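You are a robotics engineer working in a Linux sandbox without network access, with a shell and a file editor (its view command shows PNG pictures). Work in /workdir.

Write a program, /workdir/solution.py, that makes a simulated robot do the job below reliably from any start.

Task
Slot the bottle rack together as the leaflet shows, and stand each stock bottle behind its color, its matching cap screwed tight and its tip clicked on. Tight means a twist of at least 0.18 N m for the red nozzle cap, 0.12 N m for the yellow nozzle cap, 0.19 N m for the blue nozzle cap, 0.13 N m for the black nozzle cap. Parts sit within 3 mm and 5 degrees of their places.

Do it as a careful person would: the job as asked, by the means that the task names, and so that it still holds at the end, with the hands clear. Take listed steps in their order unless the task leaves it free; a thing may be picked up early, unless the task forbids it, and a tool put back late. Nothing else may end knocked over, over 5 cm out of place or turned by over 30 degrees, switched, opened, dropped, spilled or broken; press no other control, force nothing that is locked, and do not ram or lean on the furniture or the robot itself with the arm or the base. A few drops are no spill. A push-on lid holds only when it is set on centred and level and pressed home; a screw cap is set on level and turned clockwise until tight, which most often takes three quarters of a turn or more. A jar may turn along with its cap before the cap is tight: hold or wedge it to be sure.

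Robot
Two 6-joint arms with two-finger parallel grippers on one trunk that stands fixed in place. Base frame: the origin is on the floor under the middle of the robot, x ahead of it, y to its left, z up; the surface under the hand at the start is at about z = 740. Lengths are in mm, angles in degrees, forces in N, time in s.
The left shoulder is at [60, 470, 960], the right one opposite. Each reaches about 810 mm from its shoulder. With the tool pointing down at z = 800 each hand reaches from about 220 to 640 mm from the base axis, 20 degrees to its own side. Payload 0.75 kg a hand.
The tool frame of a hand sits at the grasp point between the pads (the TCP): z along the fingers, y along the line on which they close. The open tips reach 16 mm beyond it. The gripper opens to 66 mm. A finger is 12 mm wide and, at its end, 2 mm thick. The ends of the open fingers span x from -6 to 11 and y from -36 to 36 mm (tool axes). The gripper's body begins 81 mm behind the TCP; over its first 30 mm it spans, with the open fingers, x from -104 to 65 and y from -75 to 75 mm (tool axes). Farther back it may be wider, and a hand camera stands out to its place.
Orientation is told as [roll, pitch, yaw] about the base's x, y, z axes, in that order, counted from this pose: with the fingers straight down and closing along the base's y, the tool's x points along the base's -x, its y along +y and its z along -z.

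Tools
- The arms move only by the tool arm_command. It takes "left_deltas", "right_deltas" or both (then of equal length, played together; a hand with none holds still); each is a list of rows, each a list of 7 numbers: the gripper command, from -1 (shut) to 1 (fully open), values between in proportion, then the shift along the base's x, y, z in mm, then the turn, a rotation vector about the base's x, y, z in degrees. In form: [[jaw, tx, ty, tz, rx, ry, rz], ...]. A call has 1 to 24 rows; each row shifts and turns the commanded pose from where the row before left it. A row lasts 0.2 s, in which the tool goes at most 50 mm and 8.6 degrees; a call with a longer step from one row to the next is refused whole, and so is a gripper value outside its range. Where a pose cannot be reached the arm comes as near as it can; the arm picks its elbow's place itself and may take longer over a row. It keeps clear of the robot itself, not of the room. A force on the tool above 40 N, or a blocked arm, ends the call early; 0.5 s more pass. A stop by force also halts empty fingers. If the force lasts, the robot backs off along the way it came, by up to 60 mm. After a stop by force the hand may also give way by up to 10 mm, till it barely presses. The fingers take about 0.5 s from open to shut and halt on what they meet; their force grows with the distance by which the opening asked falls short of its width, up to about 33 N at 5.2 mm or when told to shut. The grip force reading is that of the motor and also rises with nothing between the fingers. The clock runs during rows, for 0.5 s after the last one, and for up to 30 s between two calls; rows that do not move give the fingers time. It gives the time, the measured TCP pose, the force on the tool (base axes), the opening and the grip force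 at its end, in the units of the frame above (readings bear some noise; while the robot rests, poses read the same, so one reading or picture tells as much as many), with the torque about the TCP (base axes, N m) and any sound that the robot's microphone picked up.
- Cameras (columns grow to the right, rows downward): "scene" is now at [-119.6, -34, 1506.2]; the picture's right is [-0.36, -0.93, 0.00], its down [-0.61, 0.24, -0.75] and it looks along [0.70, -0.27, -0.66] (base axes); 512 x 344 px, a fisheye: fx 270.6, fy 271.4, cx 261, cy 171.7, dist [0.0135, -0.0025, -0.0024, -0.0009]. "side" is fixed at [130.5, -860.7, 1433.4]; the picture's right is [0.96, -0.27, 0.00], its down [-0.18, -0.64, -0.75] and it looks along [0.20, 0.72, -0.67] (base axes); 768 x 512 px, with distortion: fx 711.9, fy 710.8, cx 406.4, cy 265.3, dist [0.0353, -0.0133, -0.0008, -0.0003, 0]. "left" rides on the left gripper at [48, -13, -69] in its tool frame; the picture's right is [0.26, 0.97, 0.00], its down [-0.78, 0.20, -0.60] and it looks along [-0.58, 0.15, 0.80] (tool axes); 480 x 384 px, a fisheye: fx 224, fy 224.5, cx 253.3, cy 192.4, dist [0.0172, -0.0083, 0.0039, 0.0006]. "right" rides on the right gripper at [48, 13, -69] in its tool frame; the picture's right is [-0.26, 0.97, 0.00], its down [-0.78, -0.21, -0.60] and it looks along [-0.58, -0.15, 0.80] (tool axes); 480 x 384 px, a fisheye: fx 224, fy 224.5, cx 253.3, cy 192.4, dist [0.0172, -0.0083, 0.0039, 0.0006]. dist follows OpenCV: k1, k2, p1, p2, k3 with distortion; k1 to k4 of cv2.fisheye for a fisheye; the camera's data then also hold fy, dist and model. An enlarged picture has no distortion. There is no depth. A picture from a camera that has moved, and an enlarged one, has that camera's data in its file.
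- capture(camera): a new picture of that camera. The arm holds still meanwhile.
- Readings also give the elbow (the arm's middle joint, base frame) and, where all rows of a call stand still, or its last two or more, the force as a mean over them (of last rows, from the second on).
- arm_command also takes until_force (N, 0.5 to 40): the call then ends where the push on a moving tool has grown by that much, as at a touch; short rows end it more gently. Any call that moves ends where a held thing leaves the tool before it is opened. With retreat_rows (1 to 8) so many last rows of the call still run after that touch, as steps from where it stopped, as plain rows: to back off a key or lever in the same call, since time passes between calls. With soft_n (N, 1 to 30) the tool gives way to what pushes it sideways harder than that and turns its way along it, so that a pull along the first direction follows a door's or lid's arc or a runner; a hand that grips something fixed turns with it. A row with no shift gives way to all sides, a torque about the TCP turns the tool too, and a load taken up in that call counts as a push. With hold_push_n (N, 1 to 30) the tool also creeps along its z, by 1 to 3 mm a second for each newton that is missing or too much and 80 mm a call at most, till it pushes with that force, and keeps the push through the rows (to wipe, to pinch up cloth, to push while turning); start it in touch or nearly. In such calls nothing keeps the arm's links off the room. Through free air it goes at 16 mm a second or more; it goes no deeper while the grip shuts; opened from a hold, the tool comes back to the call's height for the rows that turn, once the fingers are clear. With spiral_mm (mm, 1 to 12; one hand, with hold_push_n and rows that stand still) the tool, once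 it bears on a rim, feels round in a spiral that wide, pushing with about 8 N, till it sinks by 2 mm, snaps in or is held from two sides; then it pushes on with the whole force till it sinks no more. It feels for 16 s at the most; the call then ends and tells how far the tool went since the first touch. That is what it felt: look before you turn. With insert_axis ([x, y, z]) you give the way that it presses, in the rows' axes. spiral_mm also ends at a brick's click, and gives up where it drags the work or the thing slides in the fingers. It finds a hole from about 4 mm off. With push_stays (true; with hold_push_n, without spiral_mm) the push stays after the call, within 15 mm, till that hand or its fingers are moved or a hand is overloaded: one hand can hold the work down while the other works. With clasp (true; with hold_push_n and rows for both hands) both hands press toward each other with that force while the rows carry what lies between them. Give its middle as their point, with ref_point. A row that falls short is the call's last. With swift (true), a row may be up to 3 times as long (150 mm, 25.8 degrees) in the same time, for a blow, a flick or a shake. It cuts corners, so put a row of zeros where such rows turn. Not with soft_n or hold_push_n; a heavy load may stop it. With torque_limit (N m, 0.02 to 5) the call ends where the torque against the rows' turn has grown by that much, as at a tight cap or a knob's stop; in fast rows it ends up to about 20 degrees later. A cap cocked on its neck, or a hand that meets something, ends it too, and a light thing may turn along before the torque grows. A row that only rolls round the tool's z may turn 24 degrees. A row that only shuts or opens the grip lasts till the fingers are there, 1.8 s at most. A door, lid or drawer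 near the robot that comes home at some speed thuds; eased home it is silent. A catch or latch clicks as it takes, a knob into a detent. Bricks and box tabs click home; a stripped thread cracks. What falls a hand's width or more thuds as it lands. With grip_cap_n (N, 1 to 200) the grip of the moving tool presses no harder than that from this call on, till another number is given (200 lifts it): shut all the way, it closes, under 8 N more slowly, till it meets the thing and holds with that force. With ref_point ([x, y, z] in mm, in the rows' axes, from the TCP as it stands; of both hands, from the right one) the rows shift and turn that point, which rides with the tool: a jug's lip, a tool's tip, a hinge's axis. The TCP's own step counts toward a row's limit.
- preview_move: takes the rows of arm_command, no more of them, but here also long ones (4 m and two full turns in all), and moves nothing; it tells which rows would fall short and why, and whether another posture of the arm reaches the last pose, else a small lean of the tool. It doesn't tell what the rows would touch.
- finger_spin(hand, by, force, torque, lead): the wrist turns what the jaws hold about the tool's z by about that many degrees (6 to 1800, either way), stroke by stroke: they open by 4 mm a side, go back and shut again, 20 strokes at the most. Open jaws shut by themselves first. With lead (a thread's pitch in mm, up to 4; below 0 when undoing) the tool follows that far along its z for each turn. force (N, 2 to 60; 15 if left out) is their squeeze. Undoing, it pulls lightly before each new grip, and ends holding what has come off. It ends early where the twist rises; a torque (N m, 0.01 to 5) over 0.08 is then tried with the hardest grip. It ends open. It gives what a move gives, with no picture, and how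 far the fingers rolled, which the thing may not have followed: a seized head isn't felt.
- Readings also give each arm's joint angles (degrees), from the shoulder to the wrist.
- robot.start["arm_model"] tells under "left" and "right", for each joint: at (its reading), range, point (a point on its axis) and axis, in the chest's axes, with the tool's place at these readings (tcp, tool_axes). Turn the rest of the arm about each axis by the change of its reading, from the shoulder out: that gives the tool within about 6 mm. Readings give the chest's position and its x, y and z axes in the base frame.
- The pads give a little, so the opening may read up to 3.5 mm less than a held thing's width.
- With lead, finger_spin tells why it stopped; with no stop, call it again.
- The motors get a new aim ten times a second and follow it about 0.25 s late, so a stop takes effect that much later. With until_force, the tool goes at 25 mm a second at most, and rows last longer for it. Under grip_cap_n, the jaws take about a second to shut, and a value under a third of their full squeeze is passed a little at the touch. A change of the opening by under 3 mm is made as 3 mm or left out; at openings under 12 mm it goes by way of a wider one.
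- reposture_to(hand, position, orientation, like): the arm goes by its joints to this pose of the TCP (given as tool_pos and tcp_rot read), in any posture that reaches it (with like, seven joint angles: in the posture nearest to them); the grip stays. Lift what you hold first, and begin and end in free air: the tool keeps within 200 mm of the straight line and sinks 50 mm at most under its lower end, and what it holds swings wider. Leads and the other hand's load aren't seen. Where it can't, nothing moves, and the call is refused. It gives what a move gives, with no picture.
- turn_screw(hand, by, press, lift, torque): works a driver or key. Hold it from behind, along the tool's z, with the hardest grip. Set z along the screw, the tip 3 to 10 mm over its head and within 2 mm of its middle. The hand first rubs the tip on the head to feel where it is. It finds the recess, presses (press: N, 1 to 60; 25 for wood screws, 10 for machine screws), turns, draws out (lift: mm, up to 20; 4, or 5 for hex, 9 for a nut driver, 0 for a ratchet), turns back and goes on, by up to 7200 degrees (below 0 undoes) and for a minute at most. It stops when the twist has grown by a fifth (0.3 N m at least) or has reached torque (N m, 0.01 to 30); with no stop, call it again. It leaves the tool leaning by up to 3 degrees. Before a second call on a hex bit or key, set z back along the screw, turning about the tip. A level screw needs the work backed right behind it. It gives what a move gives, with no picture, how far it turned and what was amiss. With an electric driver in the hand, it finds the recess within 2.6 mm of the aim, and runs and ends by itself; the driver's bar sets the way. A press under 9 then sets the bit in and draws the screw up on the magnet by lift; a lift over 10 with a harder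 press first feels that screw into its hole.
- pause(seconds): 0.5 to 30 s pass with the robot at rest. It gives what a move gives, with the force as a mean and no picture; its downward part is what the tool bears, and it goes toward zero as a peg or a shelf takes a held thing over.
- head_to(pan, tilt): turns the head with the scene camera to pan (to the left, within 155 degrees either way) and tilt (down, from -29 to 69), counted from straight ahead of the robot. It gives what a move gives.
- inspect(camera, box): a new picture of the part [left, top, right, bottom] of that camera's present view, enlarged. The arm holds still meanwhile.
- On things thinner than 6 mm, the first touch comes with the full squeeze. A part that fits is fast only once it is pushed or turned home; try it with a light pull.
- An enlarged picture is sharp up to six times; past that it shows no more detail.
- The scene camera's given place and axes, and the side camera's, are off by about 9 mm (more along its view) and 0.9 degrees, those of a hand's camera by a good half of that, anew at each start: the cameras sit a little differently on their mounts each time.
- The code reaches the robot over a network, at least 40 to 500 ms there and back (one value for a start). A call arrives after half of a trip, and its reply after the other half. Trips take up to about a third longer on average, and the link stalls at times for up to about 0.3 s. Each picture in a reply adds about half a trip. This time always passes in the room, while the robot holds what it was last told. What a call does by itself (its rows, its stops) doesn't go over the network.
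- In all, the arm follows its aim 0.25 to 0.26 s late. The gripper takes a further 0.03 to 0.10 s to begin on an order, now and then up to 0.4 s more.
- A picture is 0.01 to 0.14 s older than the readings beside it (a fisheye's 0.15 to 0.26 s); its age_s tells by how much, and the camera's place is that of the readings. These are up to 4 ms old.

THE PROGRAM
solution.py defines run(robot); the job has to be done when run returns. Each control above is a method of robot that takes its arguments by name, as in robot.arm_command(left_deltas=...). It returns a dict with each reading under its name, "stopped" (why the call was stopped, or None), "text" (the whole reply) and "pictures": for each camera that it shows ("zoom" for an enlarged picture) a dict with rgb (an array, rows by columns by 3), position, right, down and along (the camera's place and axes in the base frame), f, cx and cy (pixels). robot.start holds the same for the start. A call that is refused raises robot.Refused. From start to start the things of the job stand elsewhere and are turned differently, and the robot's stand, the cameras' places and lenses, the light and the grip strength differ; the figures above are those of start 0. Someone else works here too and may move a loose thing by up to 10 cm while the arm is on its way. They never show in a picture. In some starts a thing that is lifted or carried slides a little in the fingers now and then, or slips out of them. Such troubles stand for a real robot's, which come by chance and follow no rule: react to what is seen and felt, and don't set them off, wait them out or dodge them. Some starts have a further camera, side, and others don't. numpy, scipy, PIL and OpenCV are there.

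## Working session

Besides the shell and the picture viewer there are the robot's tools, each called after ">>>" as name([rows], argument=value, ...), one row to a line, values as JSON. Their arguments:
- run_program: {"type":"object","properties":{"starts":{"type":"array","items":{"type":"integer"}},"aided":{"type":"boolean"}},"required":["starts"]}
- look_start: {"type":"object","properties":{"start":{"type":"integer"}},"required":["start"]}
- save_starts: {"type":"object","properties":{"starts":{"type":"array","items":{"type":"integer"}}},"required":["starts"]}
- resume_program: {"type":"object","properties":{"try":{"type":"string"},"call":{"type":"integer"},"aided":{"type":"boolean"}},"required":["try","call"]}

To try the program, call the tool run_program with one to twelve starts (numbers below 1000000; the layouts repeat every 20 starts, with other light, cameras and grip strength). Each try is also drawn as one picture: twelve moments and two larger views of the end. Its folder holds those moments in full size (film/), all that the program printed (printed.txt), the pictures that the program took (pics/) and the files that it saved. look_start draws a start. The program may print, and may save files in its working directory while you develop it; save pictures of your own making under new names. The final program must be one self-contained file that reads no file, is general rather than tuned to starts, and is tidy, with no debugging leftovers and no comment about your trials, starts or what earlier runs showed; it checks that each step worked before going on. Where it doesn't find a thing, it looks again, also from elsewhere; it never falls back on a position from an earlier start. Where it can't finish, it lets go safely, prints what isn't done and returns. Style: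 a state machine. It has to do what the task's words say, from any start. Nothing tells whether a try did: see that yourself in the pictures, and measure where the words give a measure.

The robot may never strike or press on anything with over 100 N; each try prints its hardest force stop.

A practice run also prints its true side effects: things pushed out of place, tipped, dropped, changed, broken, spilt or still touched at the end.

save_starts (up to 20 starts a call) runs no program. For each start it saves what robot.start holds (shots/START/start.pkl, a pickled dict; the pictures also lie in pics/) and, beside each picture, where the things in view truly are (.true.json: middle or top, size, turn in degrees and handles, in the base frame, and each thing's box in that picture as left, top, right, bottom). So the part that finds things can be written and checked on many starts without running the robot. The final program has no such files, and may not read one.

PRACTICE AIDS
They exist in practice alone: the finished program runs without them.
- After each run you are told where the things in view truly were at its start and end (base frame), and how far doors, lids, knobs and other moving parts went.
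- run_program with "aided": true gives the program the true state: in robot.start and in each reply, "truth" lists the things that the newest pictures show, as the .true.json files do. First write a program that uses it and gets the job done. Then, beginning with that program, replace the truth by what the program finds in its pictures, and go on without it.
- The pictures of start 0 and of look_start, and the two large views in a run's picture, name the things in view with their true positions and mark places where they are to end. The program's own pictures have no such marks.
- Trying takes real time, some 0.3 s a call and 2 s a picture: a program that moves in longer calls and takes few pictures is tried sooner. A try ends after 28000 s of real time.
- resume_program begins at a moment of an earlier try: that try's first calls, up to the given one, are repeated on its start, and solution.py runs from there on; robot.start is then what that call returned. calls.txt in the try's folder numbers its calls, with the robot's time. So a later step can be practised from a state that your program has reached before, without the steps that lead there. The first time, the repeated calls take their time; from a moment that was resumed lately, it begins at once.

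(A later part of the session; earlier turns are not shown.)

```bash
cd /workdir; cat src/h_skills.py
```

```text
# ---------------------------------------------------------------- handling

PRESS = 3.5
TIGHT = {"red": 0.18, "yellow": 0.12, "blue": 0.19, "black": 0.13}


class Fitting:
    """Guides the thing in an arm's hand relative to its seat on a host. Offsets are along the seat's
    axes; it tilts about the point `pivot` along the seat's x."""

    def __init__(self, scene, arm, host, seat, pivot=0.0):
        self.scene, self.arm, self.host, self.seat, self.pivot = scene, arm, host, seat, pivot

    @property
    def frame(self):
        return self.host.T @ self.seat @ pose((self.pivot, 0, 0))

    def tool(self, height, along=0.0, across=0.0, roll=0.0, pitch=0.0, yaw=0.0):
        offset = pose((along, across, height), rot_z(yaw) @ rot_y(pitch) @ rot_x(roll))
        return self.frame @ offset @ pose((-self.pivot, 0, 0)) @ inv(self.arm.grip)

    @property
    def offset(self):
        return deviation(inv(self.frame) @ self.arm.load @ pose((self.pivot, 0, 0)), np.eye(4))

    @property
    def height(self):
        return self.offset[2]

    def go(self, height, pace=5.0, touching=False, **offsets):
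        self.arm.move(self.tool(height, **offsets), pace=pace, touching=touching)
        note("  go", round(height, 1), *(f"{k[:2]}{v:.1f}" for k, v in offsets.items()), self.offset.round(1), self.arm.read("force"))  # dev

    def look(self):
        self.scene.confirm(self.arm, self.host)

    def hover(self, height, within=0.5, **offsets):
        """Lines the thing up at that height, by sight."""
        for _ in range(3):
            self.go(height + 2, **offsets)
            aim = self.tool(height, **offsets)
            self.look()
            if np.linalg.norm(deviation(self.tool(height, **offsets), aim)) < 3:
                break
        self.arm.settle(self.tool(height, **offsets), within, apply(self.arm.grip, (self.pivot, 0, 0)))
        note("  hover", self.offset.round(1))  # dev

    def feel(self, level, steps):
        """Bears lightly on an edge at that level and goes through the offsets until the thing drops past it."""
        self.go(level - PRESS, 2.5, True, **steps[0])
        for offsets in steps:
            if self.height < level - 4.2:
                return True
            self.go(self.height - PRESS, 1.0, True, **offsets)
        return self.height < level - 4.2


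class Hands:
    """What the arms can do with the parts."""

    def __init__(self, link, scene):
        self.link, self.scene = link, scene
        self.left, self.right = self.arms = Arm(link, "left"), Arm(link, "right")
        self.planner = Planner(scene, *self.arms)

    @staticmethod
    def parking(arm):
        side = math.copysign(1, arm.chain.shoulder[1])
        return pose(arm.chain.shoulder + (140, 290 * side, 140), tool_rotation(40 * side))

    def park(self, arm):
        if np.linalg.norm(arm.tool()[:3, 3] - self.parking(arm)[:3, 3]) > 40:
            self.planner.travel(arm, self.parking(arm))

    def travel(self, arm, T):
        self.park(self.right if arm is self.left else self.left)
        self.planner.travel(arm, T)

    def look_down_on(self, point, distance, spins):
        """Yields an arm each time that its camera has been brought over the point."""
        for spin in spins:
            for arm in sorted(self.arms, key=lambda arm: (np.linalg.norm(point - arm.chain.shoulder) + 0.3 * np.linalg.norm(point - arm.tool()[:3, 3]))):
                T = self.planner.vantage(arm, point, distance, spin)
                if T is not None and not arm.held:
                    arm.jaw = 1.0
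                    self.travel(arm, T)
                    yield arm
                    break

    def examine(self, thing):
        """Takes a close look from above, to tell how a thing stands or lies."""
        middle, across = thing.middle, thing.T[:3, 1] * (1, 1, 0) * (not thing.round)
        aside = math.copysign(75, across @ (TABLE_MIDDLE - middle)) * across
        for arm in self.look_down_on(middle + aside, 55 + 0.8 * thing.shape.radius, (0, 70, -70)):
            view = arm.picture()
            thing.forget()
            if self.scene.spot(view, arm.camera(view), [thing], [middle], 22 + 0.2 * thing.shape.radius, 0.45, [arm.fingers()]):
                return self.scene.confirm(arm, thing)
        raise Lost(thing)

    def review(self, thing, arm=None):
        """Measures a thing that sits on another, from more sides if need be. Returns whether it was seen."""
        arms = itertools.chain([arm] if arm else [], self.look_down_on(thing.middle, 75 + 0.5 * thing.shape.radius, (0, 80, -80)))
        return any(convincing(self.scene.look(arm, thing)[thing]) for arm in arms)

    def take(self, thing, plan):
        """Takes hold of the thing and lifts it free. Returns False if it lies too far off for the plan."""
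        arm, planned = plan.arm, thing.T

        def tool(height):
            return shifted(thing.T @ plan.spin @ inv(plan.grip), UP * height)

        arm.jaw = jaw_for(plan.width + AROUND)
        self.travel(arm, tool(65 if thing.kind == "bottle" else 45))
        for height, shift, pace in ((16, 4, 12), (0, 1.5, 7)):
            self.scene.confirm(arm, thing, shift)
            if np.linalg.norm(deviation(thing.T, planned)) > 12:
                arm.move(shifted(arm.tool(), UP * (30 - height)), pace=12)
                return False
            arm.move(tool(height), pace=pace)
        arm.settle(tool(0), 0.6, PAD)
        self.shut(arm, thing, plan.width)
        between = inv(arm.tool()) @ thing.T @ plan.spin
        thing.forget()
        arm.held = thing
        arm.grip = arm.first_grip = shifted(plan.grip, (apply(between @ inv(plan.grip), PAD) - PAD) * (1, 0, 1))
        arm.move(shifted(arm.tool(), UP * (12 if thing.kind == "base" else 18)), pace=4)
        if thing.kind != "base":
            arm.move(shifted(arm.tool(), UP * 30), pace=15)
        return True

    @staticmethod
    def shut(arm, thing, width):
        arm.width = width
        arm.set_opening(0)
        note("  shut", thing.name, arm.read("opening"), arm.read("grip_force"))  # dev
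        if not arm.grips:
            raise Trouble(f"the fingers did not close on the {thing.name}")

    @staticmethod
    def let_go(arm, rise):
        arm.relax()
        arm.set_opening(arm.width + APART)
        arm.held = None
        arm.move(shifted(arm.tool(), UP * 20), pace=7)
        if rise > 20:
            arm.move(shifted(arm.tool(), UP * (rise - 20)), pace=20)

    def withdraw(self, arm):
        """Backs a hand off from whatever it is at, with its load if it has one."""
        if not arm.held:
            arm.set_opening(max(arm.read("opening") + 10, 24))
        T = arm.tool()
        if T[2, 2] > -0.4 and not arm.held:
            arm.move(T @ pose((0, 0, -STAND_OFF)), pace=10)
        else:
            arm.move(arm.tool(self.planner.raised(arm, arm.q, min(T[2, 3] + 70, 960))), pace=12)

    def set_down(self, arm, T):
        """Lowers the thing in the hand to the pose T on the table and leaves it there."""
        thing = arm.held
        arm.move(shifted(T, UP * 6) @ inv(arm.grip), pace=10)
        arm.move(shifted(T, -UP * 2) @ inv(arm.grip), pace=2.5, touching=True)
        thing.rest(levelled(arm.load, T))
        self.let_go(arm, 55)
        self.scene.confirm(arm, thing, shift=4)

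    def carry_base(self, arm, way):
        arm.move(*[T @ inv(arm.grip) for T in way[1:]], pace=20)
        self.set_down(arm, shifted(way[-1], -UP * ENTRY["base"]))

    def put_aside(self, arm, places=()):
        """Puts the thing in the hand down on one of the places, or else on any free one, standing if it can."""
        thing = arm.held
        self.scene.look(arm)
        for choice in itertools.chain([places], (self.planner.free_places(thing, rest) for rest in thing.rests())):
            cost, goal = self.planner.placing(arm, thing, arm.grip, arm.width, choice)
            if cost < math.inf:
                self.travel(arm, shifted(goal, UP * 30) @ inv(arm.grip))
                return self.set_down(arm, goal)
        raise Trouble(f"there is no place to put the {thing.name} down")

    def approach(self, arm, host, seat, height, pivot=0.0, **offsets):
        """Brings the thing in the hand over its seat, turned as suits the arm."""
        thing = arm.held
        cost, goal = self.planner.placing(arm, thing, arm.grip, arm.width, [host.T @ seat])
        if cost == math.inf:
            raise Trouble(f"the {thing.name} can't be brought to its place as it is held")
        fit = Fitting(self.scene, arm, host, inv(host.T) @ goal, pivot)
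        self.travel(arm, fit.tool(height, **offsets))
        fit.look()
        return fit

    def leave_on(self, fit, seat, rise):
        fit.arm.held.mount(fit.host, seat)
        self.let_go(fit.arm, rise)

    def slot_in(self, arm, seat):
        """Halves a divider into the wall, or the rail into the dividers: a tilted edge is swept across
        the slots till it drops in, then its low end is slid along till the first notch catches."""
        divider = arm.held.kind == "divider"
        top, notch = (53.0, 27.3) if divider else (50.0, 22.0)
        way = 1 if divider else -math.copysign(1, inv(arm.grip)[0, 3])
        fit = self.approach(arm, self.scene.base, seat, top + 28, HALF_SPAN * divider, along=-3 * way)
        self.enter_slots(fit, top, -3 * way)
        fit.pivot = HALF_SPAN if divider else -way * STATIONS[-1]
        for attempt in range(4):
            tilted = dict(along=-way * (2.5 + attempt % 2), pitch=-5.0 * way)
            fit.go(notch + 9, 5, True, **tilted)
            fit.look()
            fit.go(notch + 3, 3, True, **tilted)
            if (self.catch_wall if divider else self.catch_dividers)(fit, notch, way, **tilted):
                break
        else:
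            raise Trouble(f"the notches of the {arm.held.name} do not meet")
        fit.go(fit.height - 1, 4)
        fit.look()
        fit.go(6, 4, True)
        for yaw in (0, 0, 2, -2, 0) if divider else (0, 0):
            fit.go(min(fit.height, 0) - PRESS, 2.5, True, yaw=yaw)
            if fit.height < 1.0 and yaw == 0:
                break
        self.leave_on(fit, seat, 55)

    @staticmethod
    def enter_slots(fit, top, along):
        arm = fit.arm
        side = min((1, -1), key=lambda s: arm.strain(arm.solve(fit.tool(top, roll=6 * s))))
        for _ in range(4):
            fit.hover(top + 7, 1.0, along=along, across=1.5 * side, roll=6 * side)
            if fit.feel(top, [dict(along=along, across=side * y, roll=6 * side) for y in np.arange(1.5, -10, -1.5)]):
                return fit.go(fit.height - 1, 4, along=along)
        raise Trouble(f"the {arm.held.name} does not enter its slot")

    @staticmethod
    def catch_wall(fit, notch, way, along, pitch):
        return fit.feel(notch, [dict(along=along + way * x, pitch=pitch) for x in np.arange(0, 9, 1.5)])

    @staticmethod
    def catch_dividers(fit, notch, way, along, pitch):
        """The rail gives in the fingers, so its low end is swept at a set height; then it is levelled and shaken in."""
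        fit.go(notch - PRESS, 2.5, True, along=along, pitch=pitch)
        for x in (2, 5, 8):
            fit.go(notch - PRESS, 1.0, True, along=way * x, pitch=pitch)
        fit.go(notch - 9, 2.5, True, along=way * 3, pitch=0.6 * pitch)
        fit.go(notch - 9, 2.5, True, along=way * 3, pitch=0.2 * pitch)
        fit.pivot, low_end = 0.0, fit.pivot
        if fit.feel(notch - 2, [dict(along=way * x) for x in (2, 0, -3, -6, 0, 3, 6)]):
            return True
        fit.pivot = low_end
        return False

    def lower_into(self, arm, host, seat, mouth, within):
        """Lowers a round thing into or onto its host, whose mouth is that far above the seat."""
        fit = self.approach(arm, host, seat, mouth + 25)
        for attempt in range(6):
            nudge = dict(zip(("along", "across"), 1.2 * (attempt > 1) * rot_z(90 * attempt)[:2, 0]))
            fit.hover(mouth + 5, within, **nudge)
            fit.go(mouth - 7, 2.5, True, **nudge)
            if fit.height < mouth - 2.5:
                return fit
        raise Trouble(f"the {arm.held.name} does not go into its place")

    def stand_in(self, arm, seat):
        fit = self.lower_into(arm, self.scene.base, seat, RACK_TOP - FLOOR_TOP, 0.7)
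        fit.go(8, 8)
        fit.go(-2.5, 4, True)
        self.leave_on(fit, seat, 62)

    def set_on(self, arm, bottle, seat):
        fit = self.lower_into(arm, bottle, seat, BOTTLE_HEIGHT - LOOSE_CAP, 0.5)
        fit.go(-2.5, 5, True)
        self.leave_on(fit, seat, 45)

    def click_on(self, arm, cap, seat):
        self.link.sounds.clear()
        fit = self.lower_into(arm, cap, seat, CAP_HEIGHT - TIP_SEAT, 0.4)
        fit.go(2, 2.5)
        for force in (4, 8, 12, 16, 21, 26, 32):
            if not self.link.heard("snap", "click"):
                arm.send([arm.bearing(arm.solve(fit.tool(min(fit.height, 3) - 2), arm.q), force)] * 3)
                note("  press", force, fit.offset.round(1), arm.read("force"))  # dev
        if not self.link.heard("snap", "click"):
            raise Trouble(f"the {arm.held.name} does not click on")
        self.leave_on(fit, seat, 40)


class Screwing:
    """The left hand runs a cap down, then lifts its bottle by it, so that the right hand can hold the
    bottle from the side while the cap is turned tight."""

    def __init__(self, hands, cap):
        self.hands, self.scene, self.cap, self.bottle = hands, hands.scene, cap, cap.host
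        self.arm, self.holder = hands.left, hands.right
        self.clockwise = self.arm.chain.side * np.eye(6)[5]
        lifted = shifted(self.bottle.T, UP * LIFT)
        side = hands.planner.side_grip(lifted)
        if side is None:
            raise Trouble(f"the {self.bottle.name} can't be held from the side")
        self.side, self.posture = shifted(side[0], -lifted[:3, 3]), side[1]
        note("side", self.posture.round())  # dev

    def over(self, height):
        at = self.cap.T[:3, 3]
        return pose(at + UP * (FINGER_END + 1 + height), tool_rotation(heading(at - self.arm.chain.shoulder) + 130))

    def beside(self, back, lift=0.0):
        return shifted(self.side, self.bottle.T[:3, 3] + UP * lift) @ pose((0, 0, -back))

    @property
    def twist(self):
        return abs(self.arm.read("ft_torque")[2])

    def take_places(self):
        self.arm.jaw, self.holder.jaw = jaw_for(32.4 + APART), jaw_for(55)
        waiting = self.beside(STAND_OFF, LIFT)
        if np.abs(self.holder.q - self.posture).max() > 45:
            self.hands.park(self.arm)
        self.hands.planner.travel(self.holder, waiting, self.posture)
        self.hands.planner.travel(self.arm, self.over(48))
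        self.scene.confirm(self.arm, self.cap, shift=4)

    def grip_cap(self):
        self.arm.move(self.over(18), pace=12)
        self.scene.confirm(self.arm, self.cap, shift=1.5)
        self.arm.move(self.over(0), pace=6)
        self.arm.settle(self.over(0), 0.6, PAD * (0, 0, 1))
        self.hands.shut(self.arm, self.cap, 32.4)

    def run_down(self):
        """Turns stroke by stroke until the cap sinks no more. Returns the twist that the wrist's friction shows."""
        arm = self.arm
        for stroke in range(6):
            self.grip_cap()
            q, heights, twists = arm.q, [], []
            for angle in (5, 70, 140, 210, 280):
                arm.send([arm.bearing(q + angle * self.clockwise, 20)] * 2)
                heights.append(arm.tool()[2, 3])
                twists.append(self.twist)
            note("  stroke", self.cap.seat[:3, 3].round(1), (np.array(heights) - heights[0]).round(1), twists, arm.read("opening"))  # dev
            self.hands.let_go(arm, 20)
            self.cap.seat = shifted(self.cap.seat, UP * (heights[-1] - heights[0]))
            arm.follow([arm.q + (q - arm.q) * self.clockwise ** 2] * 2)
            self.scene.confirm(arm, self.cap)
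            if heights[2] - heights[-1] < 0.7 and self.cap.seat[2, 3] < TIGHT_CAP + 2.5:
                return float(np.median(twists[1:]))
        raise Trouble(f"the {self.cap.name} does not run down its thread")

    def tighten(self, friction):
        arm, holder, bottle = self.arm, self.holder, self.bottle
        self.grip_cap()
        seat, low = bottle.seat, arm.tool()
        home = shifted(low, apply(bottle.host.T, (CELLS[bottle.colour], 0, FLOOR_TOP)) - bottle.T[:3, 3])
        try:
            arm.move(shifted(low, UP * LIFT), pace=7)
            bottle.put(shifted(bottle.T, (arm.tool() - low)[:3, 3]))
            self.hold()
            self.turn_tight(friction)
        finally:
            bottle.seat = seat
            arm.relax()
            holder.set_opening(55)
            holder.move(self.beside(STAND_OFF, LIFT), pace=10)
            arm.move(pose(home[:3, 3] + UP * 8, arm.tool()[:3, :3]), pace=7)
            arm.move(pose((*home[:2, 3], low[2, 3] - 2), arm.tool()[:3, :3]), pace=4, touching=True)
            self.hands.let_go(arm, 45)

    def hold(self):
        for back, shift in ((35, 4), (0, 1.5)):
            self.scene.confirm(self.holder, self.bottle, shift)
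            self.holder.move(self.beside(back), pace=8)
        self.holder.settle(self.beside(0), 0.8, PAD)
        self.hands.shut(self.holder, self.bottle, 46.8)

    def turn_tight(self, friction):
        arm, needed = self.arm, friction + 1.5 * TIGHT[self.cap.colour] + 0.05
        q, angle, twists = arm.q, 0.0, [0.0]
        while angle < 200 and arm.grips:
            angle += 2.5 if twists[-1] > friction + 0.06 or angle < 5 else 5.0
            arm.send([q + arm.sag + angle * self.clockwise] * 2)
            twists.append(self.twist)
            note("  turn", angle, round((arm.q - q) @ self.clockwise, 1), twists[-1], round(needed, 2), self.holder.read("ft_torque")[2], arm.read("opening"))  # dev
            if min(twists[-2:]) > needed - 0.03 and twists[-1] > needed or min(twists[-8:]) > friction + 1.2 * TIGHT[self.cap.colour]:
                return
        raise Trouble(f"the {self.cap.name} does not get tight")
```

```bash
cd /workdir; cat src/i_job.py; cat exp/dev.py
```

```text
# ---------------------------------------------------------------- the job

State = enum.Enum("State", "SURVEY CHOOSE FIND EXAMINE SHIFT_RACK TAKE FIT PUT_ASIDE SCREW CHECK INSPECT RECOVER FINISH DONE")
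Step = collections.namedtuple("Step", "title parts host seat")
MOST_TRIES, MOST_TROUBLES = 8, 40


class Job:
    """The state machine. Each state is a method that returns the next state."""

    def __init__(self, robot):
        self.link, self.scene = Link(robot), Scene()
        self.hands, self.head = Hands(self.link, self.scene), Head(self.link)
        self.planner = self.hands.planner
        self.step = self.part = self.arm = self.trouble = None
        self.doubtful, self.places = set(self.scene.tips.values()), []
        self.tries, self.troubles, self.fittings = collections.Counter(), 0, 0

    def run(self, state=State.SURVEY):
        while state is not State.DONE:
            checkpoint(self, state)  # dev
            try:
                state = getattr(self, state.name.lower())()
            except Trouble as trouble:
                print(f"Trouble: {trouble}")
                self.trouble, self.troubles = trouble, self.troubles + 1
                state = State.DONE if state is State.FINISH else State.RECOVER if self.troubles < MOST_TROUBLES else State.FINISH

    def may_try(self, what, most=MOST_TRIES):
        self.tries[what] += 1
        return self.tries[what] <= most

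    def open_steps(self):
        """What is still to do, in the leaflet's order; the cells far from the right arm come first."""
        scene, base = self.scene, self.scene.base
        colours = sorted(COLORS, key=lambda c: base.known and -np.linalg.norm(apply(base.T, (CELLS[c], 0, 0)) - self.hands.right.chain.shoulder))
        taken = [thing.seat[0, 3] for thing in scene.dividers if thing.fast]
        spare = [thing for thing in scene.dividers if not thing.fast]
        steps = [Step(f"slot in divider {k}", spare, base, pose((x, 0, GROOVE_FLOOR), rot_z(90)))
                 for k, x in enumerate(STATIONS, 1) if x not in taken]
        steps += [Step("slot in the rail", [scene.rail], base, pose((0, -HALF_SPAN, FLOOR_TOP)))] * (not scene.rail.fast)
        steps += [Step(f"stand the {c} bottle in the rack", [scene.bottles[c]], base, pose((CELLS[c], 0, FLOOR_TOP)))
                  for c in colours if not scene.bottles[c].fast]
        steps += [Step(f"set the {c} cap on", [scene.caps[c]], scene.bottles[c], pose((0, 0, LOOSE_CAP)))
                  for c in colours if scene.caps[c].host is None]
        steps += [Step(f"screw the {c} cap tight", [scene.caps[c]], scene.bottles[c], pose((0, 0, TIGHT_CAP)))
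                  for c in colours if not scene.caps[c].fast]
        return steps + [Step(f"click the {c} tip on", [scene.tips[c]], scene.caps[c], pose((0, 0, TIP_SEAT)))
                        for c in colours if not scene.tips[c].fast]

    def survey(self):
        """Finds the parts from the head, and calibrates head and arms against them."""
        scene, head = self.scene, self.head
        for arm in self.hands.arms:
            arm.repost(self.hands.parking(arm))
        view = head.panorama(*HEAD_SPAN)
        for thing in 2 * [scene.base, scene.rail, *scene.bottles.values()]:
            if not thing.known:
                scene.spot(view, view.T, [thing], HEAD_SPAN, (0, 0), 0.5 if thing.round else 0.35, rests=slice(1))
        if not scene.base.known:
            raise Trouble("the rack's base is not to be seen")
        scene.table = Table(view, view.T, scene.known)
        scene.spot(view, view.T, scene.dividers, *self.region([scene.rail], 300), 0.4, rests=slice(1))
        scene.table = Table(view, view.T, scene.known)
        for cap in scene.caps.values():
            scene.spot(view, view.T, [cap], *self.region(scene.bottles.values(), 280), 0.5, rests=slice(1))
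        marks = scene.known
        survey = Survey([head, *self.hands.arms], marks)
        survey.absorb(head, view, marks)
        for arm, near in ((self.hands.right, scene.caps.values()), (self.hands.left, scene.dividers)):
            self.calibrate(survey, arm, marks, [thing for thing in near if thing.known] or [scene.base])
        for thing in marks:
            thing.rest(thing.own)
        scene.table = Table(view, head.camera(view), marks)
        for tip in scene.tips.values():
            scene.spot(view, head.camera(view), [tip], *self.region(scene.caps.values(), 170), 0.48)
        self.tries["surveyed"] = 1
        return State.CHOOSE

    @staticmethod
    def region(things, reach):
        centres = [thing.middle for thing in things if thing.known]
        return (centres, reach) if centres else (HEAD_SPAN, (0, 0))

    def calibrate(self, survey, arm, marks, near):
        """Shows the arm's camera the things from several sides."""
        seated, good = False, 0
        sides = [(0, 0, 0), (-110, 0, 0), (0, 25, 60), (0, 25, -60), (100, 0, 0)]
        views = [(near, side) for side in sides] + [([self.scene.base], side) for side in sides]
        for k, (things, side) in enumerate(views):
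            T = self.planner.vantage(arm, np.mean([thing.middle for thing in things], 0), 130, *side)
            if T is None or (good >= 6 and k > len(sides)):
                continue
            self.hands.travel(arm, T)
            view = arm.picture()
            seated = seated or survey.seat_camera(arm, view)
            good += bool(survey.absorb(arm, view, marks, 380))
            note("calibrate", arm.name, k, seated, good, arm.error.round(1), np.sqrt(np.diag(survey.P))[survey.blocks[arm]][:6].round(2))  # dev
        if good < 3:
            raise Trouble(f"the {arm.name} hand's camera could not be calibrated")

    def choose(self):
        """Picks the next step and the part for it."""
        scene, steps = self.scene, self.open_steps()
        if not scene.base.known:
            self.part = scene.base
            return State.FIND
        if not steps:
            return State.INSPECT
        self.step = steps[0]
        if not scene.base.riders and self.rack_cost() > self.planner.rack_places()[0][0] + 15 and self.may_try("shift", 4):
            return State.SHIFT_RACK
        if not self.may_try(self.step.title):
            return State.FINISH
        place = apply(self.step.host.T, self.step.seat[:3, 3])
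        self.step.parts.sort(key=lambda part: np.linalg.norm(part.middle - place) + 500 * (not part.stands) if part.known else math.inf)
        self.part = self.step.parts[0]
        if not self.part.known:
            return State.FIND
        if self.part.host is self.step.host and self.part.kind == "cap":
            return State.SCREW
        return State.EXAMINE if self.part in self.doubtful else State.TAKE

    def find(self):
        """Looks for the missing part near where it was, then from the head, then all over the table."""
        part, scene = self.part, self.scene
        kin = [thing.middle for thing in scene.known if thing.kind == part.kind and thing.host is None]
        likely = part.last_seen if part.last_seen is not None else np.mean(kin or [TABLE_MIDDLE], 0)
        grid = sorted((vec(x, y, MAT_TOP) for y in (-330, -130, 70, 270, 470) for x in (290, 480)), key=lambda at: np.linalg.norm(at - likely))
        if not self.search_around(vec(*likely[:2], MAT_TOP), (0, 90, -90)):
            for arm in self.hands.arms:
                self.hands.park(arm)
            view = self.head.panorama(*HEAD_SPAN)
            if not (scene.spot(view, self.head.camera(view), [part], HEAD_SPAN, (0, 0), 0.6) or any(self.search_around(at, (0,)) for at in grid)):
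                print(f"The {part.name} is nowhere to be found.")
                return State.FINISH
        return State.EXAMINE

    def search_around(self, centre, spins):
        for arm in self.hands.look_down_on(centre, 190, spins):
            view = arm.picture()
            if self.scene.spot(view, arm.camera(view), [self.part], [centre], 190, 0.55, [arm.fingers()]):
                return True
        return False

    def examine(self):
        self.hands.examine(self.part)
        self.doubtful.discard(self.part)
        return State.CHOOSE if self.part is self.scene.base else State.TAKE

    def rack_cost(self):
        T = self.scene.base.T
        return float(self.planner.rack_costs(T[0, 3:], T[1, 3:], vec(heading(T[:3, 0])))[0])

    def shift_rack(self):
        """Moves the base to where both arms can work on it."""
        base, options = self.scene.base, []
        for cost, goal in self.planner.rack_places():
            if options and cost > min(option[0] for option in options):
                break
            way = self.planner.sweep(base.T, goal)
            plan = way and self.planner.grasp(base, [goal], way)
            if plan:
                options.append((cost + 0.3 * plan.cost + 0.06 * abs(wrap(heading(goal[:3, 0]) - heading(base.T[:3, 0]))), plan, way))
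        if options:
            _, plan, way = min(options, key=lambda option: option[0])
            self.arm, self.part = plan.arm, base
            note("rack", plan.arm.name, plan.goal[:3, 3], heading(plan.goal[:3, 0]), plan.cost, min(o[0] for o in options), self.rack_cost())  # dev
            if self.hands.take(base, plan):
                self.hands.carry_base(plan.arm, way)
        return State.CHOOSE

    def take(self):
        """Takes a part that can go straight to its place, or else one that has to be turned or passed on first."""
        goal = self.step.host.T @ self.step.seat
        parts = [part for part in self.step.parts if part.known]
        for rest, self.part in itertools.product([None] + self.part.rests()[:1 + self.part.round], parts):
            self.places = [] if rest is None else self.planner.stopovers(self.part, rest, goal)
            plan = self.planner.grasp(self.part, [goal] if rest is None else self.places)
            if plan:
                self.arm, self.fittings = plan.arm, 0
                note("plan", self.part.name, len(self.places), plan.arm.name, round(plan.cost, 1), plan.arm.solve(self.part.T @ plan.spin @ inv(plan.grip)).round(), plan.arm.solve(plan.goal @ inv(plan.grip)).round(), round(angle_between(plan.grip[:3, 2], -UP)))  # dev
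                return State.CHOOSE if not self.hands.take(self.part, plan) else State.PUT_ASIDE if self.places else State.FIT
        raise Lost(parts[0], "can't be taken as it lies")

    def fit(self):
        hands, arm, (_, _, host, seat) = self.hands, self.arm, self.step
        self.fittings += 1
        if self.part.kind == "bottle":
            hands.stand_in(arm, seat)
        elif self.part.kind == "cap":
            hands.set_on(arm, host, seat)
        elif self.part.kind == "tip":
            hands.click_on(arm, host, seat)
        else:
            hands.slot_in(arm, seat)
        return State.CHECK

    def put_aside(self):
        self.hands.put_aside(self.arm, self.places)
        return State.CHOOSE

    def screw(self):
        self.arm = self.hands.left
        screwing = Screwing(self.hands, self.part)
        screwing.take_places()
        screwing.tighten(screwing.run_down())
        return State.CHECK

    def check(self):
        """Looks whether the part just left really sits in its place."""
        part, seat = self.part, self.step.seat
        if not self.hands.review(part, self.arm):
            raise Lost(part)
        miss, tilt = part.seat[:3, 3] - seat[:3, 3], angle_between(part.seat[:3, 2], UP)
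        note("check", part.name, miss.round(1), round(tilt, 1))  # dev
        if np.abs(miss).max() > (4.0 if part.round else 2.3) or tilt > (8 if part.round else 3):
            if part.kind != "tip" and seat[2, 3] != TIGHT_CAP:
                part.rest(part.T)
                raise Trouble(f"the {part.name} does not sit in its place")
        part.fast = part.kind != "cap" or seat[2, 3] == TIGHT_CAP
        part.seat = pose(part.seat[:3, 3] * (1, 1, 0) + seat[:3, 3] * UP) if part.kind == "bottle" else seat
        return State.CHOOSE

    def inspect(self):
        return State.FINISH

    def recover(self):
        """Gets the hands clear and the picture of things right after a trouble."""
        if not self.tries["surveyed"]:
            return State.SURVEY if self.may_try("survey", 2) else State.FINISH
        for arm in reversed(self.hands.arms):
            if arm.held and not arm.grips:
                print(f"The {arm.held.name} has slipped from the fingers.")
                arm.held.last_seen, arm.held = arm.load[:3, 3], None
            if arm.tool()[2, 3] < 1000:
                self.hands.withdraw(arm)
                arm.repost(arm.tool(), arm.q)
        lost = self.trouble.thing if isinstance(self.trouble, Lost) else None
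        if self.arm and self.arm.held:
            if not self.may_try(self.step.title):
                return State.FINISH
            return State.FIT if self.fittings in (1, 2) and self.part is not self.scene.base and not lost else State.PUT_ASIDE
        if lost and lost.known and (lost.host is None or not self.hands.review(lost)):
            lost.forget()
        return State.CHOOSE

    def finish(self):
        """Tells what is left undone, puts down what is still held and takes the hands away."""
        steps = self.open_steps()
        print("Not done: " + "; ".join(step.title for step in steps) if steps else "The rack is together and filled.")
        if self.tries["surveyed"]:
            for arm in self.hands.arms:
                if arm.held:
                    self.hands.put_aside(arm)
            for arm in reversed(self.hands.arms):
                self.hands.park(arm)
        return State.DONE


def run(robot):
    return develop(robot)  # dev
    Job(robot).run()


import pickle, time, io, base64, zlib, traceback
np.set_printoptions(precision=2, suppress=True, linewidth=220)
DEV = dict(calls=0, n=0, clock=0, log=None, resume=None, stop=None, sounds=[])
def note(*a):
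    if DEV['log'] is None: DEV['log'] = open('log.txt', 'w')
    print('[%d %.0f]' % (DEV['calls'], DEV['clock']), *a, file=DEV['log'], flush=True)
def heard(link, control, reply):
    DEV['calls'] += 1; DEV['clock'] = reply.get('clock', DEV['clock'])
    DEV['truth'] = reply.get('truth') or DEV.get('truth')
    extra = {k: v for k, v in reply.items() if not k.startswith(('left', 'right', 'chest', 'head', 'clock', 'text', 'pictures', 'truth')) and v}
    if extra: note('   REPLY', control, extra)
    lines = [l for l in reply.get('text', '').split('\n') if any(w in l.lower() for w in ('click', 'thud', 'crack', 'sound', 'heard', 'short'))]
    if lines: note('   TEXT', lines)
def dev_overlay(view, camera, bodies, k=2):
    im = cv2.resize(view.rgb[:, :, ::-1], None, fx=k, fy=k, interpolation=cv2.INTER_CUBIC)
    for i, b in enumerate(bodies):
        if b.spread is None: continue
        e = visible_edges(view, camera, bodies, i)
        if not len(e['local']): continue
        uv = view.project(apply(inv(camera) @ b.T, e['local']))
        sc, pl = edge_evidence(view, uv, e, 3); ok = ((sc > 0.1) & (abs(pl) < 1.5)).any(1)
        for (u, v), o in zip((uv + .5) * k - .5, ok): cv2.circle(im, (int(round(u)), int(round(v))), 1, (0, 255, 0) if o else (255, 0, 255), -1)
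    return im
def seen(scene, arm, view, best, expected, chain, fits):
    camera, bodies, free, slid = best
    s = ' | '.join('%s %.2f/%d %s' % (t.name, b.agreement, b.seen, deviation(expected @ inv(camera) @ b.T, t.T).round(1)) for t, b in zip(chain, free))
    if arm.held: s += ' | HELD %.2f/%d %s' % (free[-1].agreement, free[-1].seen, deviation(arm.eye() @ inv(camera) @ free[-1].T, arm.first_grip).round(1)) + ' SLID' * slid
    note('  look', s, [round(matched(f[2])) for f in fits])
    cv2.imwrite('o%04d.jpg' % DEV['calls'], dev_overlay(view, camera, bodies), [cv2.IMWRITE_JPEG_QUALITY, 85])
def truths():
    t = DEV.get('truth') or []
    return t.get('things', t) if isinstance(t, dict) else t
def compare(scene, arm, chain):
    """held thing's middle relative to the host: estimate minus truth, in the rack's axes"""
    if not (truths() and arm.held and chain): return
    def true(thing, at):
        c = [vec(*x['centre']) for x in truths() if x.get('centre') and thing.kind in x['name'].split() and (not thing.colour or thing.colour in x['name'])]
        c = [p for p in c if np.linalg.norm(p - at) < 25]
        return min(c, key=lambda p: np.linalg.norm(p - at)) if c else None
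    a, b = apply(arm.load, arm.held.shape.middle), chain[-1].middle
    A, B = true(arm.held, a), true(chain[-1], b)
    if A is not None and B is not None:
        first = apply(arm.tool() @ arm.first_grip, arm.held.shape.middle)
        note('  BIAS', arm.held.kind, (((a - b) - (A - B)) @ scene.base.T[:3, :3]).round(1), (((first - b) - (A - B)) @ scene.base.T[:3, :3]).round(1))
def moved(arm, before, old, aims, path, way, touching):
    with open('moves.pkl', 'ab') as f: pickle.dump((DEV['calls'], arm.name, arm.held and arm.held.kind, touching, before, old, np.array(aims), path[-1], arm.q, arm.sag.copy(), way), f)
def plain(job):
    T = job.scene.things; ix = lambda t: None if t is None else T.index(t)
    things = [dict(own=t.own, resting=t.resting, host=ix(t.host), seat=t.seat, last_seen=t.last_seen, fast=t.fast) for t in T]
    arms = [dict({k: v for k, v in a.__dict__.items() if k not in ('link', 'chain', 'held', 'fitting')}, held=ix(a.held)) for a in job.hands.arms]
    tb = job.scene.table
    return dict(things=things, arms=arms, head=(job.head.error, job.head.cast), table=tb and (np.packbits(tb.bare), tb.bare.shape, tb.far), part=ix(job.part),
                arm=job.arm and job.arm.name, step=job.step and (job.step.title, [ix(p) for p in job.step.parts], ix(job.step.host), job.step.seat),
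                tries=dict(job.tries), doubtful=[ix(t) for t in job.doubtful], calls=DEV['calls'], start=DEV['start'])
def restore(job, d):
    T = job.scene.things; th = lambda i: None if i is None else T[i]
    for t, s in zip(T, d['things']):
        t.__dict__.update(s); t.host = th(s['host'])
        if t.host: t.host.riders.append(t)
    for a, s in zip(job.hands.arms, d['arms']): a.__dict__.update(s); a.held = th(s['held']); a.first_grip = s.get('first_grip', s.get('grip'))
    job.head.error, job.head.cast = d['head']
    if d['table']:
        tb = job.scene.table = Table.__new__(Table); bits, shape, tb.far = d['table']
        tb.bare = np.unpackbits(bits)[:shape[0] * shape[1]].reshape(shape) > 0
        tb.space = tb.CELL * (cv2.distanceTransform(np.pad(tb.bare, 1).astype(np.uint8), cv2.DIST_L2, 5)[1:-1, 1:-1] - 0.5)
    job.part = th(d['part']); job.arm = d['arm'] and getattr(job.hands, d['arm']); job.tries.update(d.get('tries', {'surveyed': 1})); job.doubtful = {T[i] for i in d['doubtful']}
    if d['step']: job.step = Step(d['step'][0], [T[i] for i in d['step'][1]], th(d['step'][2]), pose((0, 0, TIGHT_CAP)) if d['step'][3] is None else d['step'][3])
    DEV['calls'] = d['calls']
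class Enough(Exception): pass
def checkpoint(job, state):
    note('STATE', state.name, job.step.title if job.step and state.name != 'CHOOSE' else '', job.trouble if state.name == 'RECOVER' else '')
    if state.name != 'RECOVER': pickle.dump((state.name, plain(job)), open('state_%04d.pkl' % DEV['calls'], 'wb'))
    if DEV['stop'] and DEV['stop'](job, state): raise Enough
def slim(start):
    out = {k: v for k, v in start.items() if k not in ('truth', 'pictures', 'text')}
    out['pictures'] = {k: dict(p, rgb=p['rgb'][::8, ::8].copy()) for k, p in start['pictures'].items() if k != 'side'}
    return out
def develop(robot):
    state = State.SURVEY
    if DEV['resume']:
        class Proxy:
            def __getattr__(s, k): return getattr(robot, k)
        here = np.r_[robot.start['left_tool_pos'], robot.start['right_tool_pos']]
        name, d = pickle.loads(zlib.decompress(base64.b64decode(DEV['resume'])))
        p = Proxy(); p.start = DEV['start'] = d['start']; job = Job(p); job.link.reading = robot.start; restore(job, d); state = State[name]
    else:
        DEV['start'] = slim(robot.start); job = Job(robot)
    try: experiment(job, state) if 'experiment' in globals() else job.run(state)
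    except Enough: pass
    except Exception: note(traceback.format_exc()); print(traceback.format_exc()[-600:])
    note('END')
```

```bash
cd /workdir; grep -n "STATE RECOVER" runs/024_start151/log.txt | head -20; awk -F'[][ ]' '$2>=365 && $2<=420' runs/024_start151/log.txt | cut -c1-230 | head -50
```

```text
306:[377 572] STATE RECOVER stand the black bottle in the rack the black bottle is not where it was
316:[391 596] STATE RECOVER stand the black bottle in the rack the black bottle is not where it was
324:[401 611] STATE RECOVER stand the black bottle in the rack the black bottle is not where it was
331:[409 618] STATE RECOVER stand the black bottle in the rack the black bottle is not where it was
339:[419 632] STATE RECOVER stand the black bottle in the rack the black bottle is not where it was
346:[427 640] STATE RECOVER stand the black bottle in the rack the black bottle is not where it was
353:[435 647] STATE RECOVER stand the black bottle in the rack the black bottle is not where it was
362:[447 663] STATE RECOVER stand the black bottle in the rack the black bottle is not where it was
[367 556]   hover [ 0.5  0.7 56.1 -0.1 -0.2  0.3]
[368 558]   go 43.0 al0.0 ac0.0 [-0.8  1.1 44.   0.2 -0.1  0.1] [-0.6, 0.7, 2.7]
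[369 560]   go 8 [-1.8  0.2  7.6  0.   0.1  0.1] [-1.4, -3.7, 2.8]
[370 561]   go -2.5 [-0.5  0.8  0.2  0.  -0.1  0.2] [-4.3, -9.9, 5.5]
[374 567] STATE CHECK stand the blue bottle in the rack 
[375 567]   look base 0.82/239 [ 0.1 -0.1  0.5  0.2  0.1  0.1] | blue bottle 0.73/147 [-0.4 -0.8  0.4 -0.2  0.8  0.1] [148]
[375 567] check blue bottle [ 0.4  0.7 -0.2] 0.9
[375 567] STATE CHOOSE  
[375 567] STATE TAKE stand the black bottle in the rack 
[375 567] plan black bottle 0 right 9.9 [25. 40. 79. -2. 87. -3.] [  75.   53.   52.  -18.   55. -135.] 25
[377 572]   look black bottle 0.41/143 [-0.1 -0.6 -2.5  0.  -0.1 -0. ] [1, 1]
[377 572] STATE RECOVER stand the black bottle in the rack the black bottle is not where it was
[380 576] STATE CHOOSE  
[380 576] STATE FIND stand the black bottle in the rack 
[382 578] spot black bottle [(0.34, [426.0, -303.0, 748.0], 1)]
[384 582] spot black bottle [(0.44, [440.0, -312.0, 748.0], 1)]
[386 588] spot black bottle [(0.64, [435.0, -304.0, 748.0], 1)]
[386 588] STATE EXAMINE stand the black bottle in the rack 
[388 592] spot black bottle [(0.36, [427.0, -301.0, 748.0], 1)]
[390 596] spot black bottle [(0.67, [436.0, -304.0, 748.0], 1)]
[391 596]   look black bottle 0.46/142 [-0.2  0.5 -2.4  0.1 -0.  -0. ] [9, 9]
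[391 596] STATE RECOVER stand the black bottle in the rack the black bottle is not where it was
[394 600] STATE CHOOSE  
[394 600] STATE FIND stand the black bottle in the rack 
[396 603] spot black bottle [(0.36, [431.0, -311.0, 748.0], 1)]
[398 607] spot black bottle [(0.7, [436.0, -304.0, 748.0], 1)]
[398 607] STATE EXAMINE stand the black bottle in the rack 
[400 611] spot black bottle [(0.65, [436.0, -304.0, 748.0], 1)]
[401 611]   look black bottle 0.47/143 [ 0.4 -0.  -2.3  0.1 -0.2 -0. ] [10, 10]
[401 611] STATE RECOVER stand the black bottle in the rack the black bottle is not where it was
[404 615] STATE CHOOSE  
[404 615] STATE FIND stand the black bottle in the rack 
[406 616] spot black bottle [(0.72, [435.0, -304.0, 748.0], 1)]
[406 616] STATE EXAMINE stand the black bottle in the rack 
[408 618] spot black bottle [(0.69, [436.0, -304.0, 748.0], 1)]
[409 618]   look black bottle 0.45/141 [ 1.1  0.2 -2.   0.1 -0.2 -0. ] [8, 8]
[409 618] STATE RECOVER stand the black bottle in the rack the black bottle is not where it was
[412 623] STATE CHOOSE  
[412 623] STATE FIND stand the black bottle in the rack 
[414 624] spot black bottle [(0.34, [426.0, -304.0, 748.0], 1)]
[416 628] spot black bottle [(0.69, [436.0, -304.0, 748.0], 1)]
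[416 628] STATE EXAMINE stand the black bottle in the rack 
[418 632] spot black bottle [(0.69, [436.0, -304.0, 748.0], 1)]
[419 632]   look black bottle 0.39/141 [ 0.2  0.1 -2.4  0.1 -0.2 -0. ] [-1, -1]
[419 632] STATE RECOVER stand the black bottle in the rack the black bottle is not where it was
```

View /workdir/runs/024_start151/o0377.jpg

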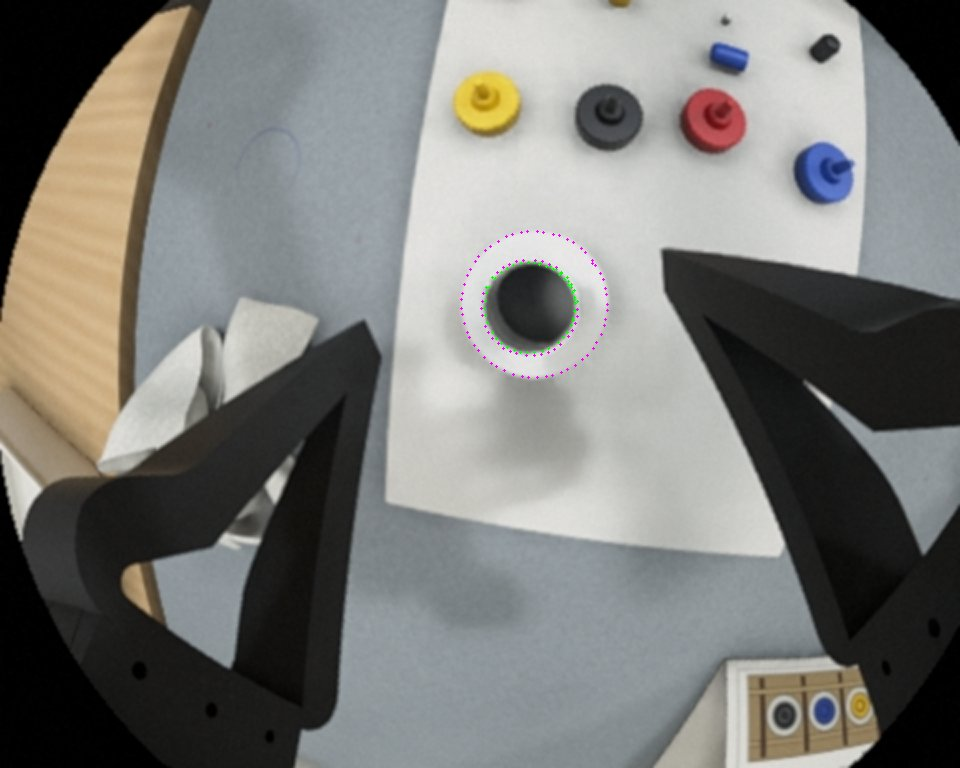

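```bash
cd /workdir; for s in 140 142 145 147 156; do echo == $s; grep "STATE RECOVER" runs/024_start$s/log.txt | cut -c1-170 | head -24; done
```

```text
== 140
[909 1484] STATE RECOVER click the black tip on the right arm was stopped: stopped in row 1 (right hand): the force on the tool passed its limit at 44 N (the readings are
[937 1523] STATE RECOVER click the black tip on the right arm was stopped: stopped in row 1 (right hand): the held thing left the tool; the commanded pose is now the meas
[979 1630] STATE RECOVER click the black tip on the black tip is not where it was
== 142
[124 276] STATE RECOVER slot in divider 1 the notches of the divider do not meet
[305 565] STATE RECOVER slot in divider 3 the notches of the divider do not meet
[354 648] STATE RECOVER slot in divider 3 the notches of the divider do not meet
[496 908] STATE RECOVER slot in the rail the rail can't be brought to its place as it is held
[498 912] STATE RECOVER slot in the rail the rail can't be brought to its place as it is held
[500 915] STATE RECOVER slot in the rail the rail can't be brought to its place as it is held
[754 1362] STATE RECOVER set the yellow cap on the yellow cap is not where it was
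[1231 2177] STATE RECOVER click the black tip on the black cap is not where it was
[1272 2247] STATE RECOVER click the black tip on the left arm was stopped: stopped in row 3 (left hand): the force on the tool passed its limit at 40 N (the readings are 
[1295 2283] STATE RECOVER click the black tip on the black tip does not click on
[1320 2332] STATE RECOVER click the black tip on the black tip is not where it was
[1330 2353] STATE RECOVER click the black tip on the black tip is not where it was
[1340 2372] STATE RECOVER click the black tip on the black tip is not where it was
[1352 2398] STATE RECOVER click the black tip on the black tip is not where it was
== 145
[239 403] STATE RECOVER slot in divider 5 the divider can't be brought to its place as it is held
[241 406] STATE RECOVER slot in divider 5 the divider can't be brought to its place as it is held
[243 408] STATE RECOVER slot in divider 5 the divider can't be brought to its place as it is held
[565 929] STATE RECOVER set the blue cap on the blue cap is not where it was
[917 1500] STATE RECOVER click the black tip on the black cap is not where it was
== 147
[350 507] STATE RECOVER slot in the rail the notches of the rail do not meet
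[414 589] STATE RECOVER slot in the rail the rail does not enter its slot
[476 666] STATE RECOVER slot in the rail the rail does not enter its slot
[697 976] STATE RECOVER set the yellow cap on the yellow cap is not where it was
[1069 1490] STATE RECOVER screw the black cap tight the black bottle is not where it was
[1086 1532] STATE RECOVER screw the black cap tight the black bottle is not where it was
[1119 1596] STATE RECOVER screw the black cap tight the black bottle is not where it was
[1199 1724] STATE RECOVER click the red tip on the right arm can't get to [456. 120. 905.]
[1201 1729] STATE RECOVER click the red tip on the red tip can't be brought to its place as it is held
[1203 1730] STATE RECOVER click the red tip on the red tip can't be brought to its place as it is held
== 156
[214 332] STATE RECOVER slot in divider 3 the notches of the divider do not meet
[270 400] STATE RECOVER slot in divider 3 the divider does not enter its slot
[380 541] STATE RECOVER slot in divider 4 the notches of the divider do not meet
[503 711] STATE RECOVER stand the red bottle in the rack the red bottle is not where it was
[513 728] STATE RECOVER stand the red bottle in the rack the red bottle is not where it was
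[523 745] STATE RECOVER stand the red bottle in the rack the red bottle is not where it was
[533 762] STATE RECOVER stand the red bottle in the rack the red bottle is not where it was
[543 780] STATE RECOVER stand the red bottle in the rack the red bottle is not where it was
[553 797] STATE RECOVER stand the red bottle in the rack the red bottle is not where it was
[563 814] STATE RECOVER stand the red bottle in the rack the red bottle is not where it was
[573 832] STATE RECOVER stand the red bottle in the rack the red bottle is not where it was
```

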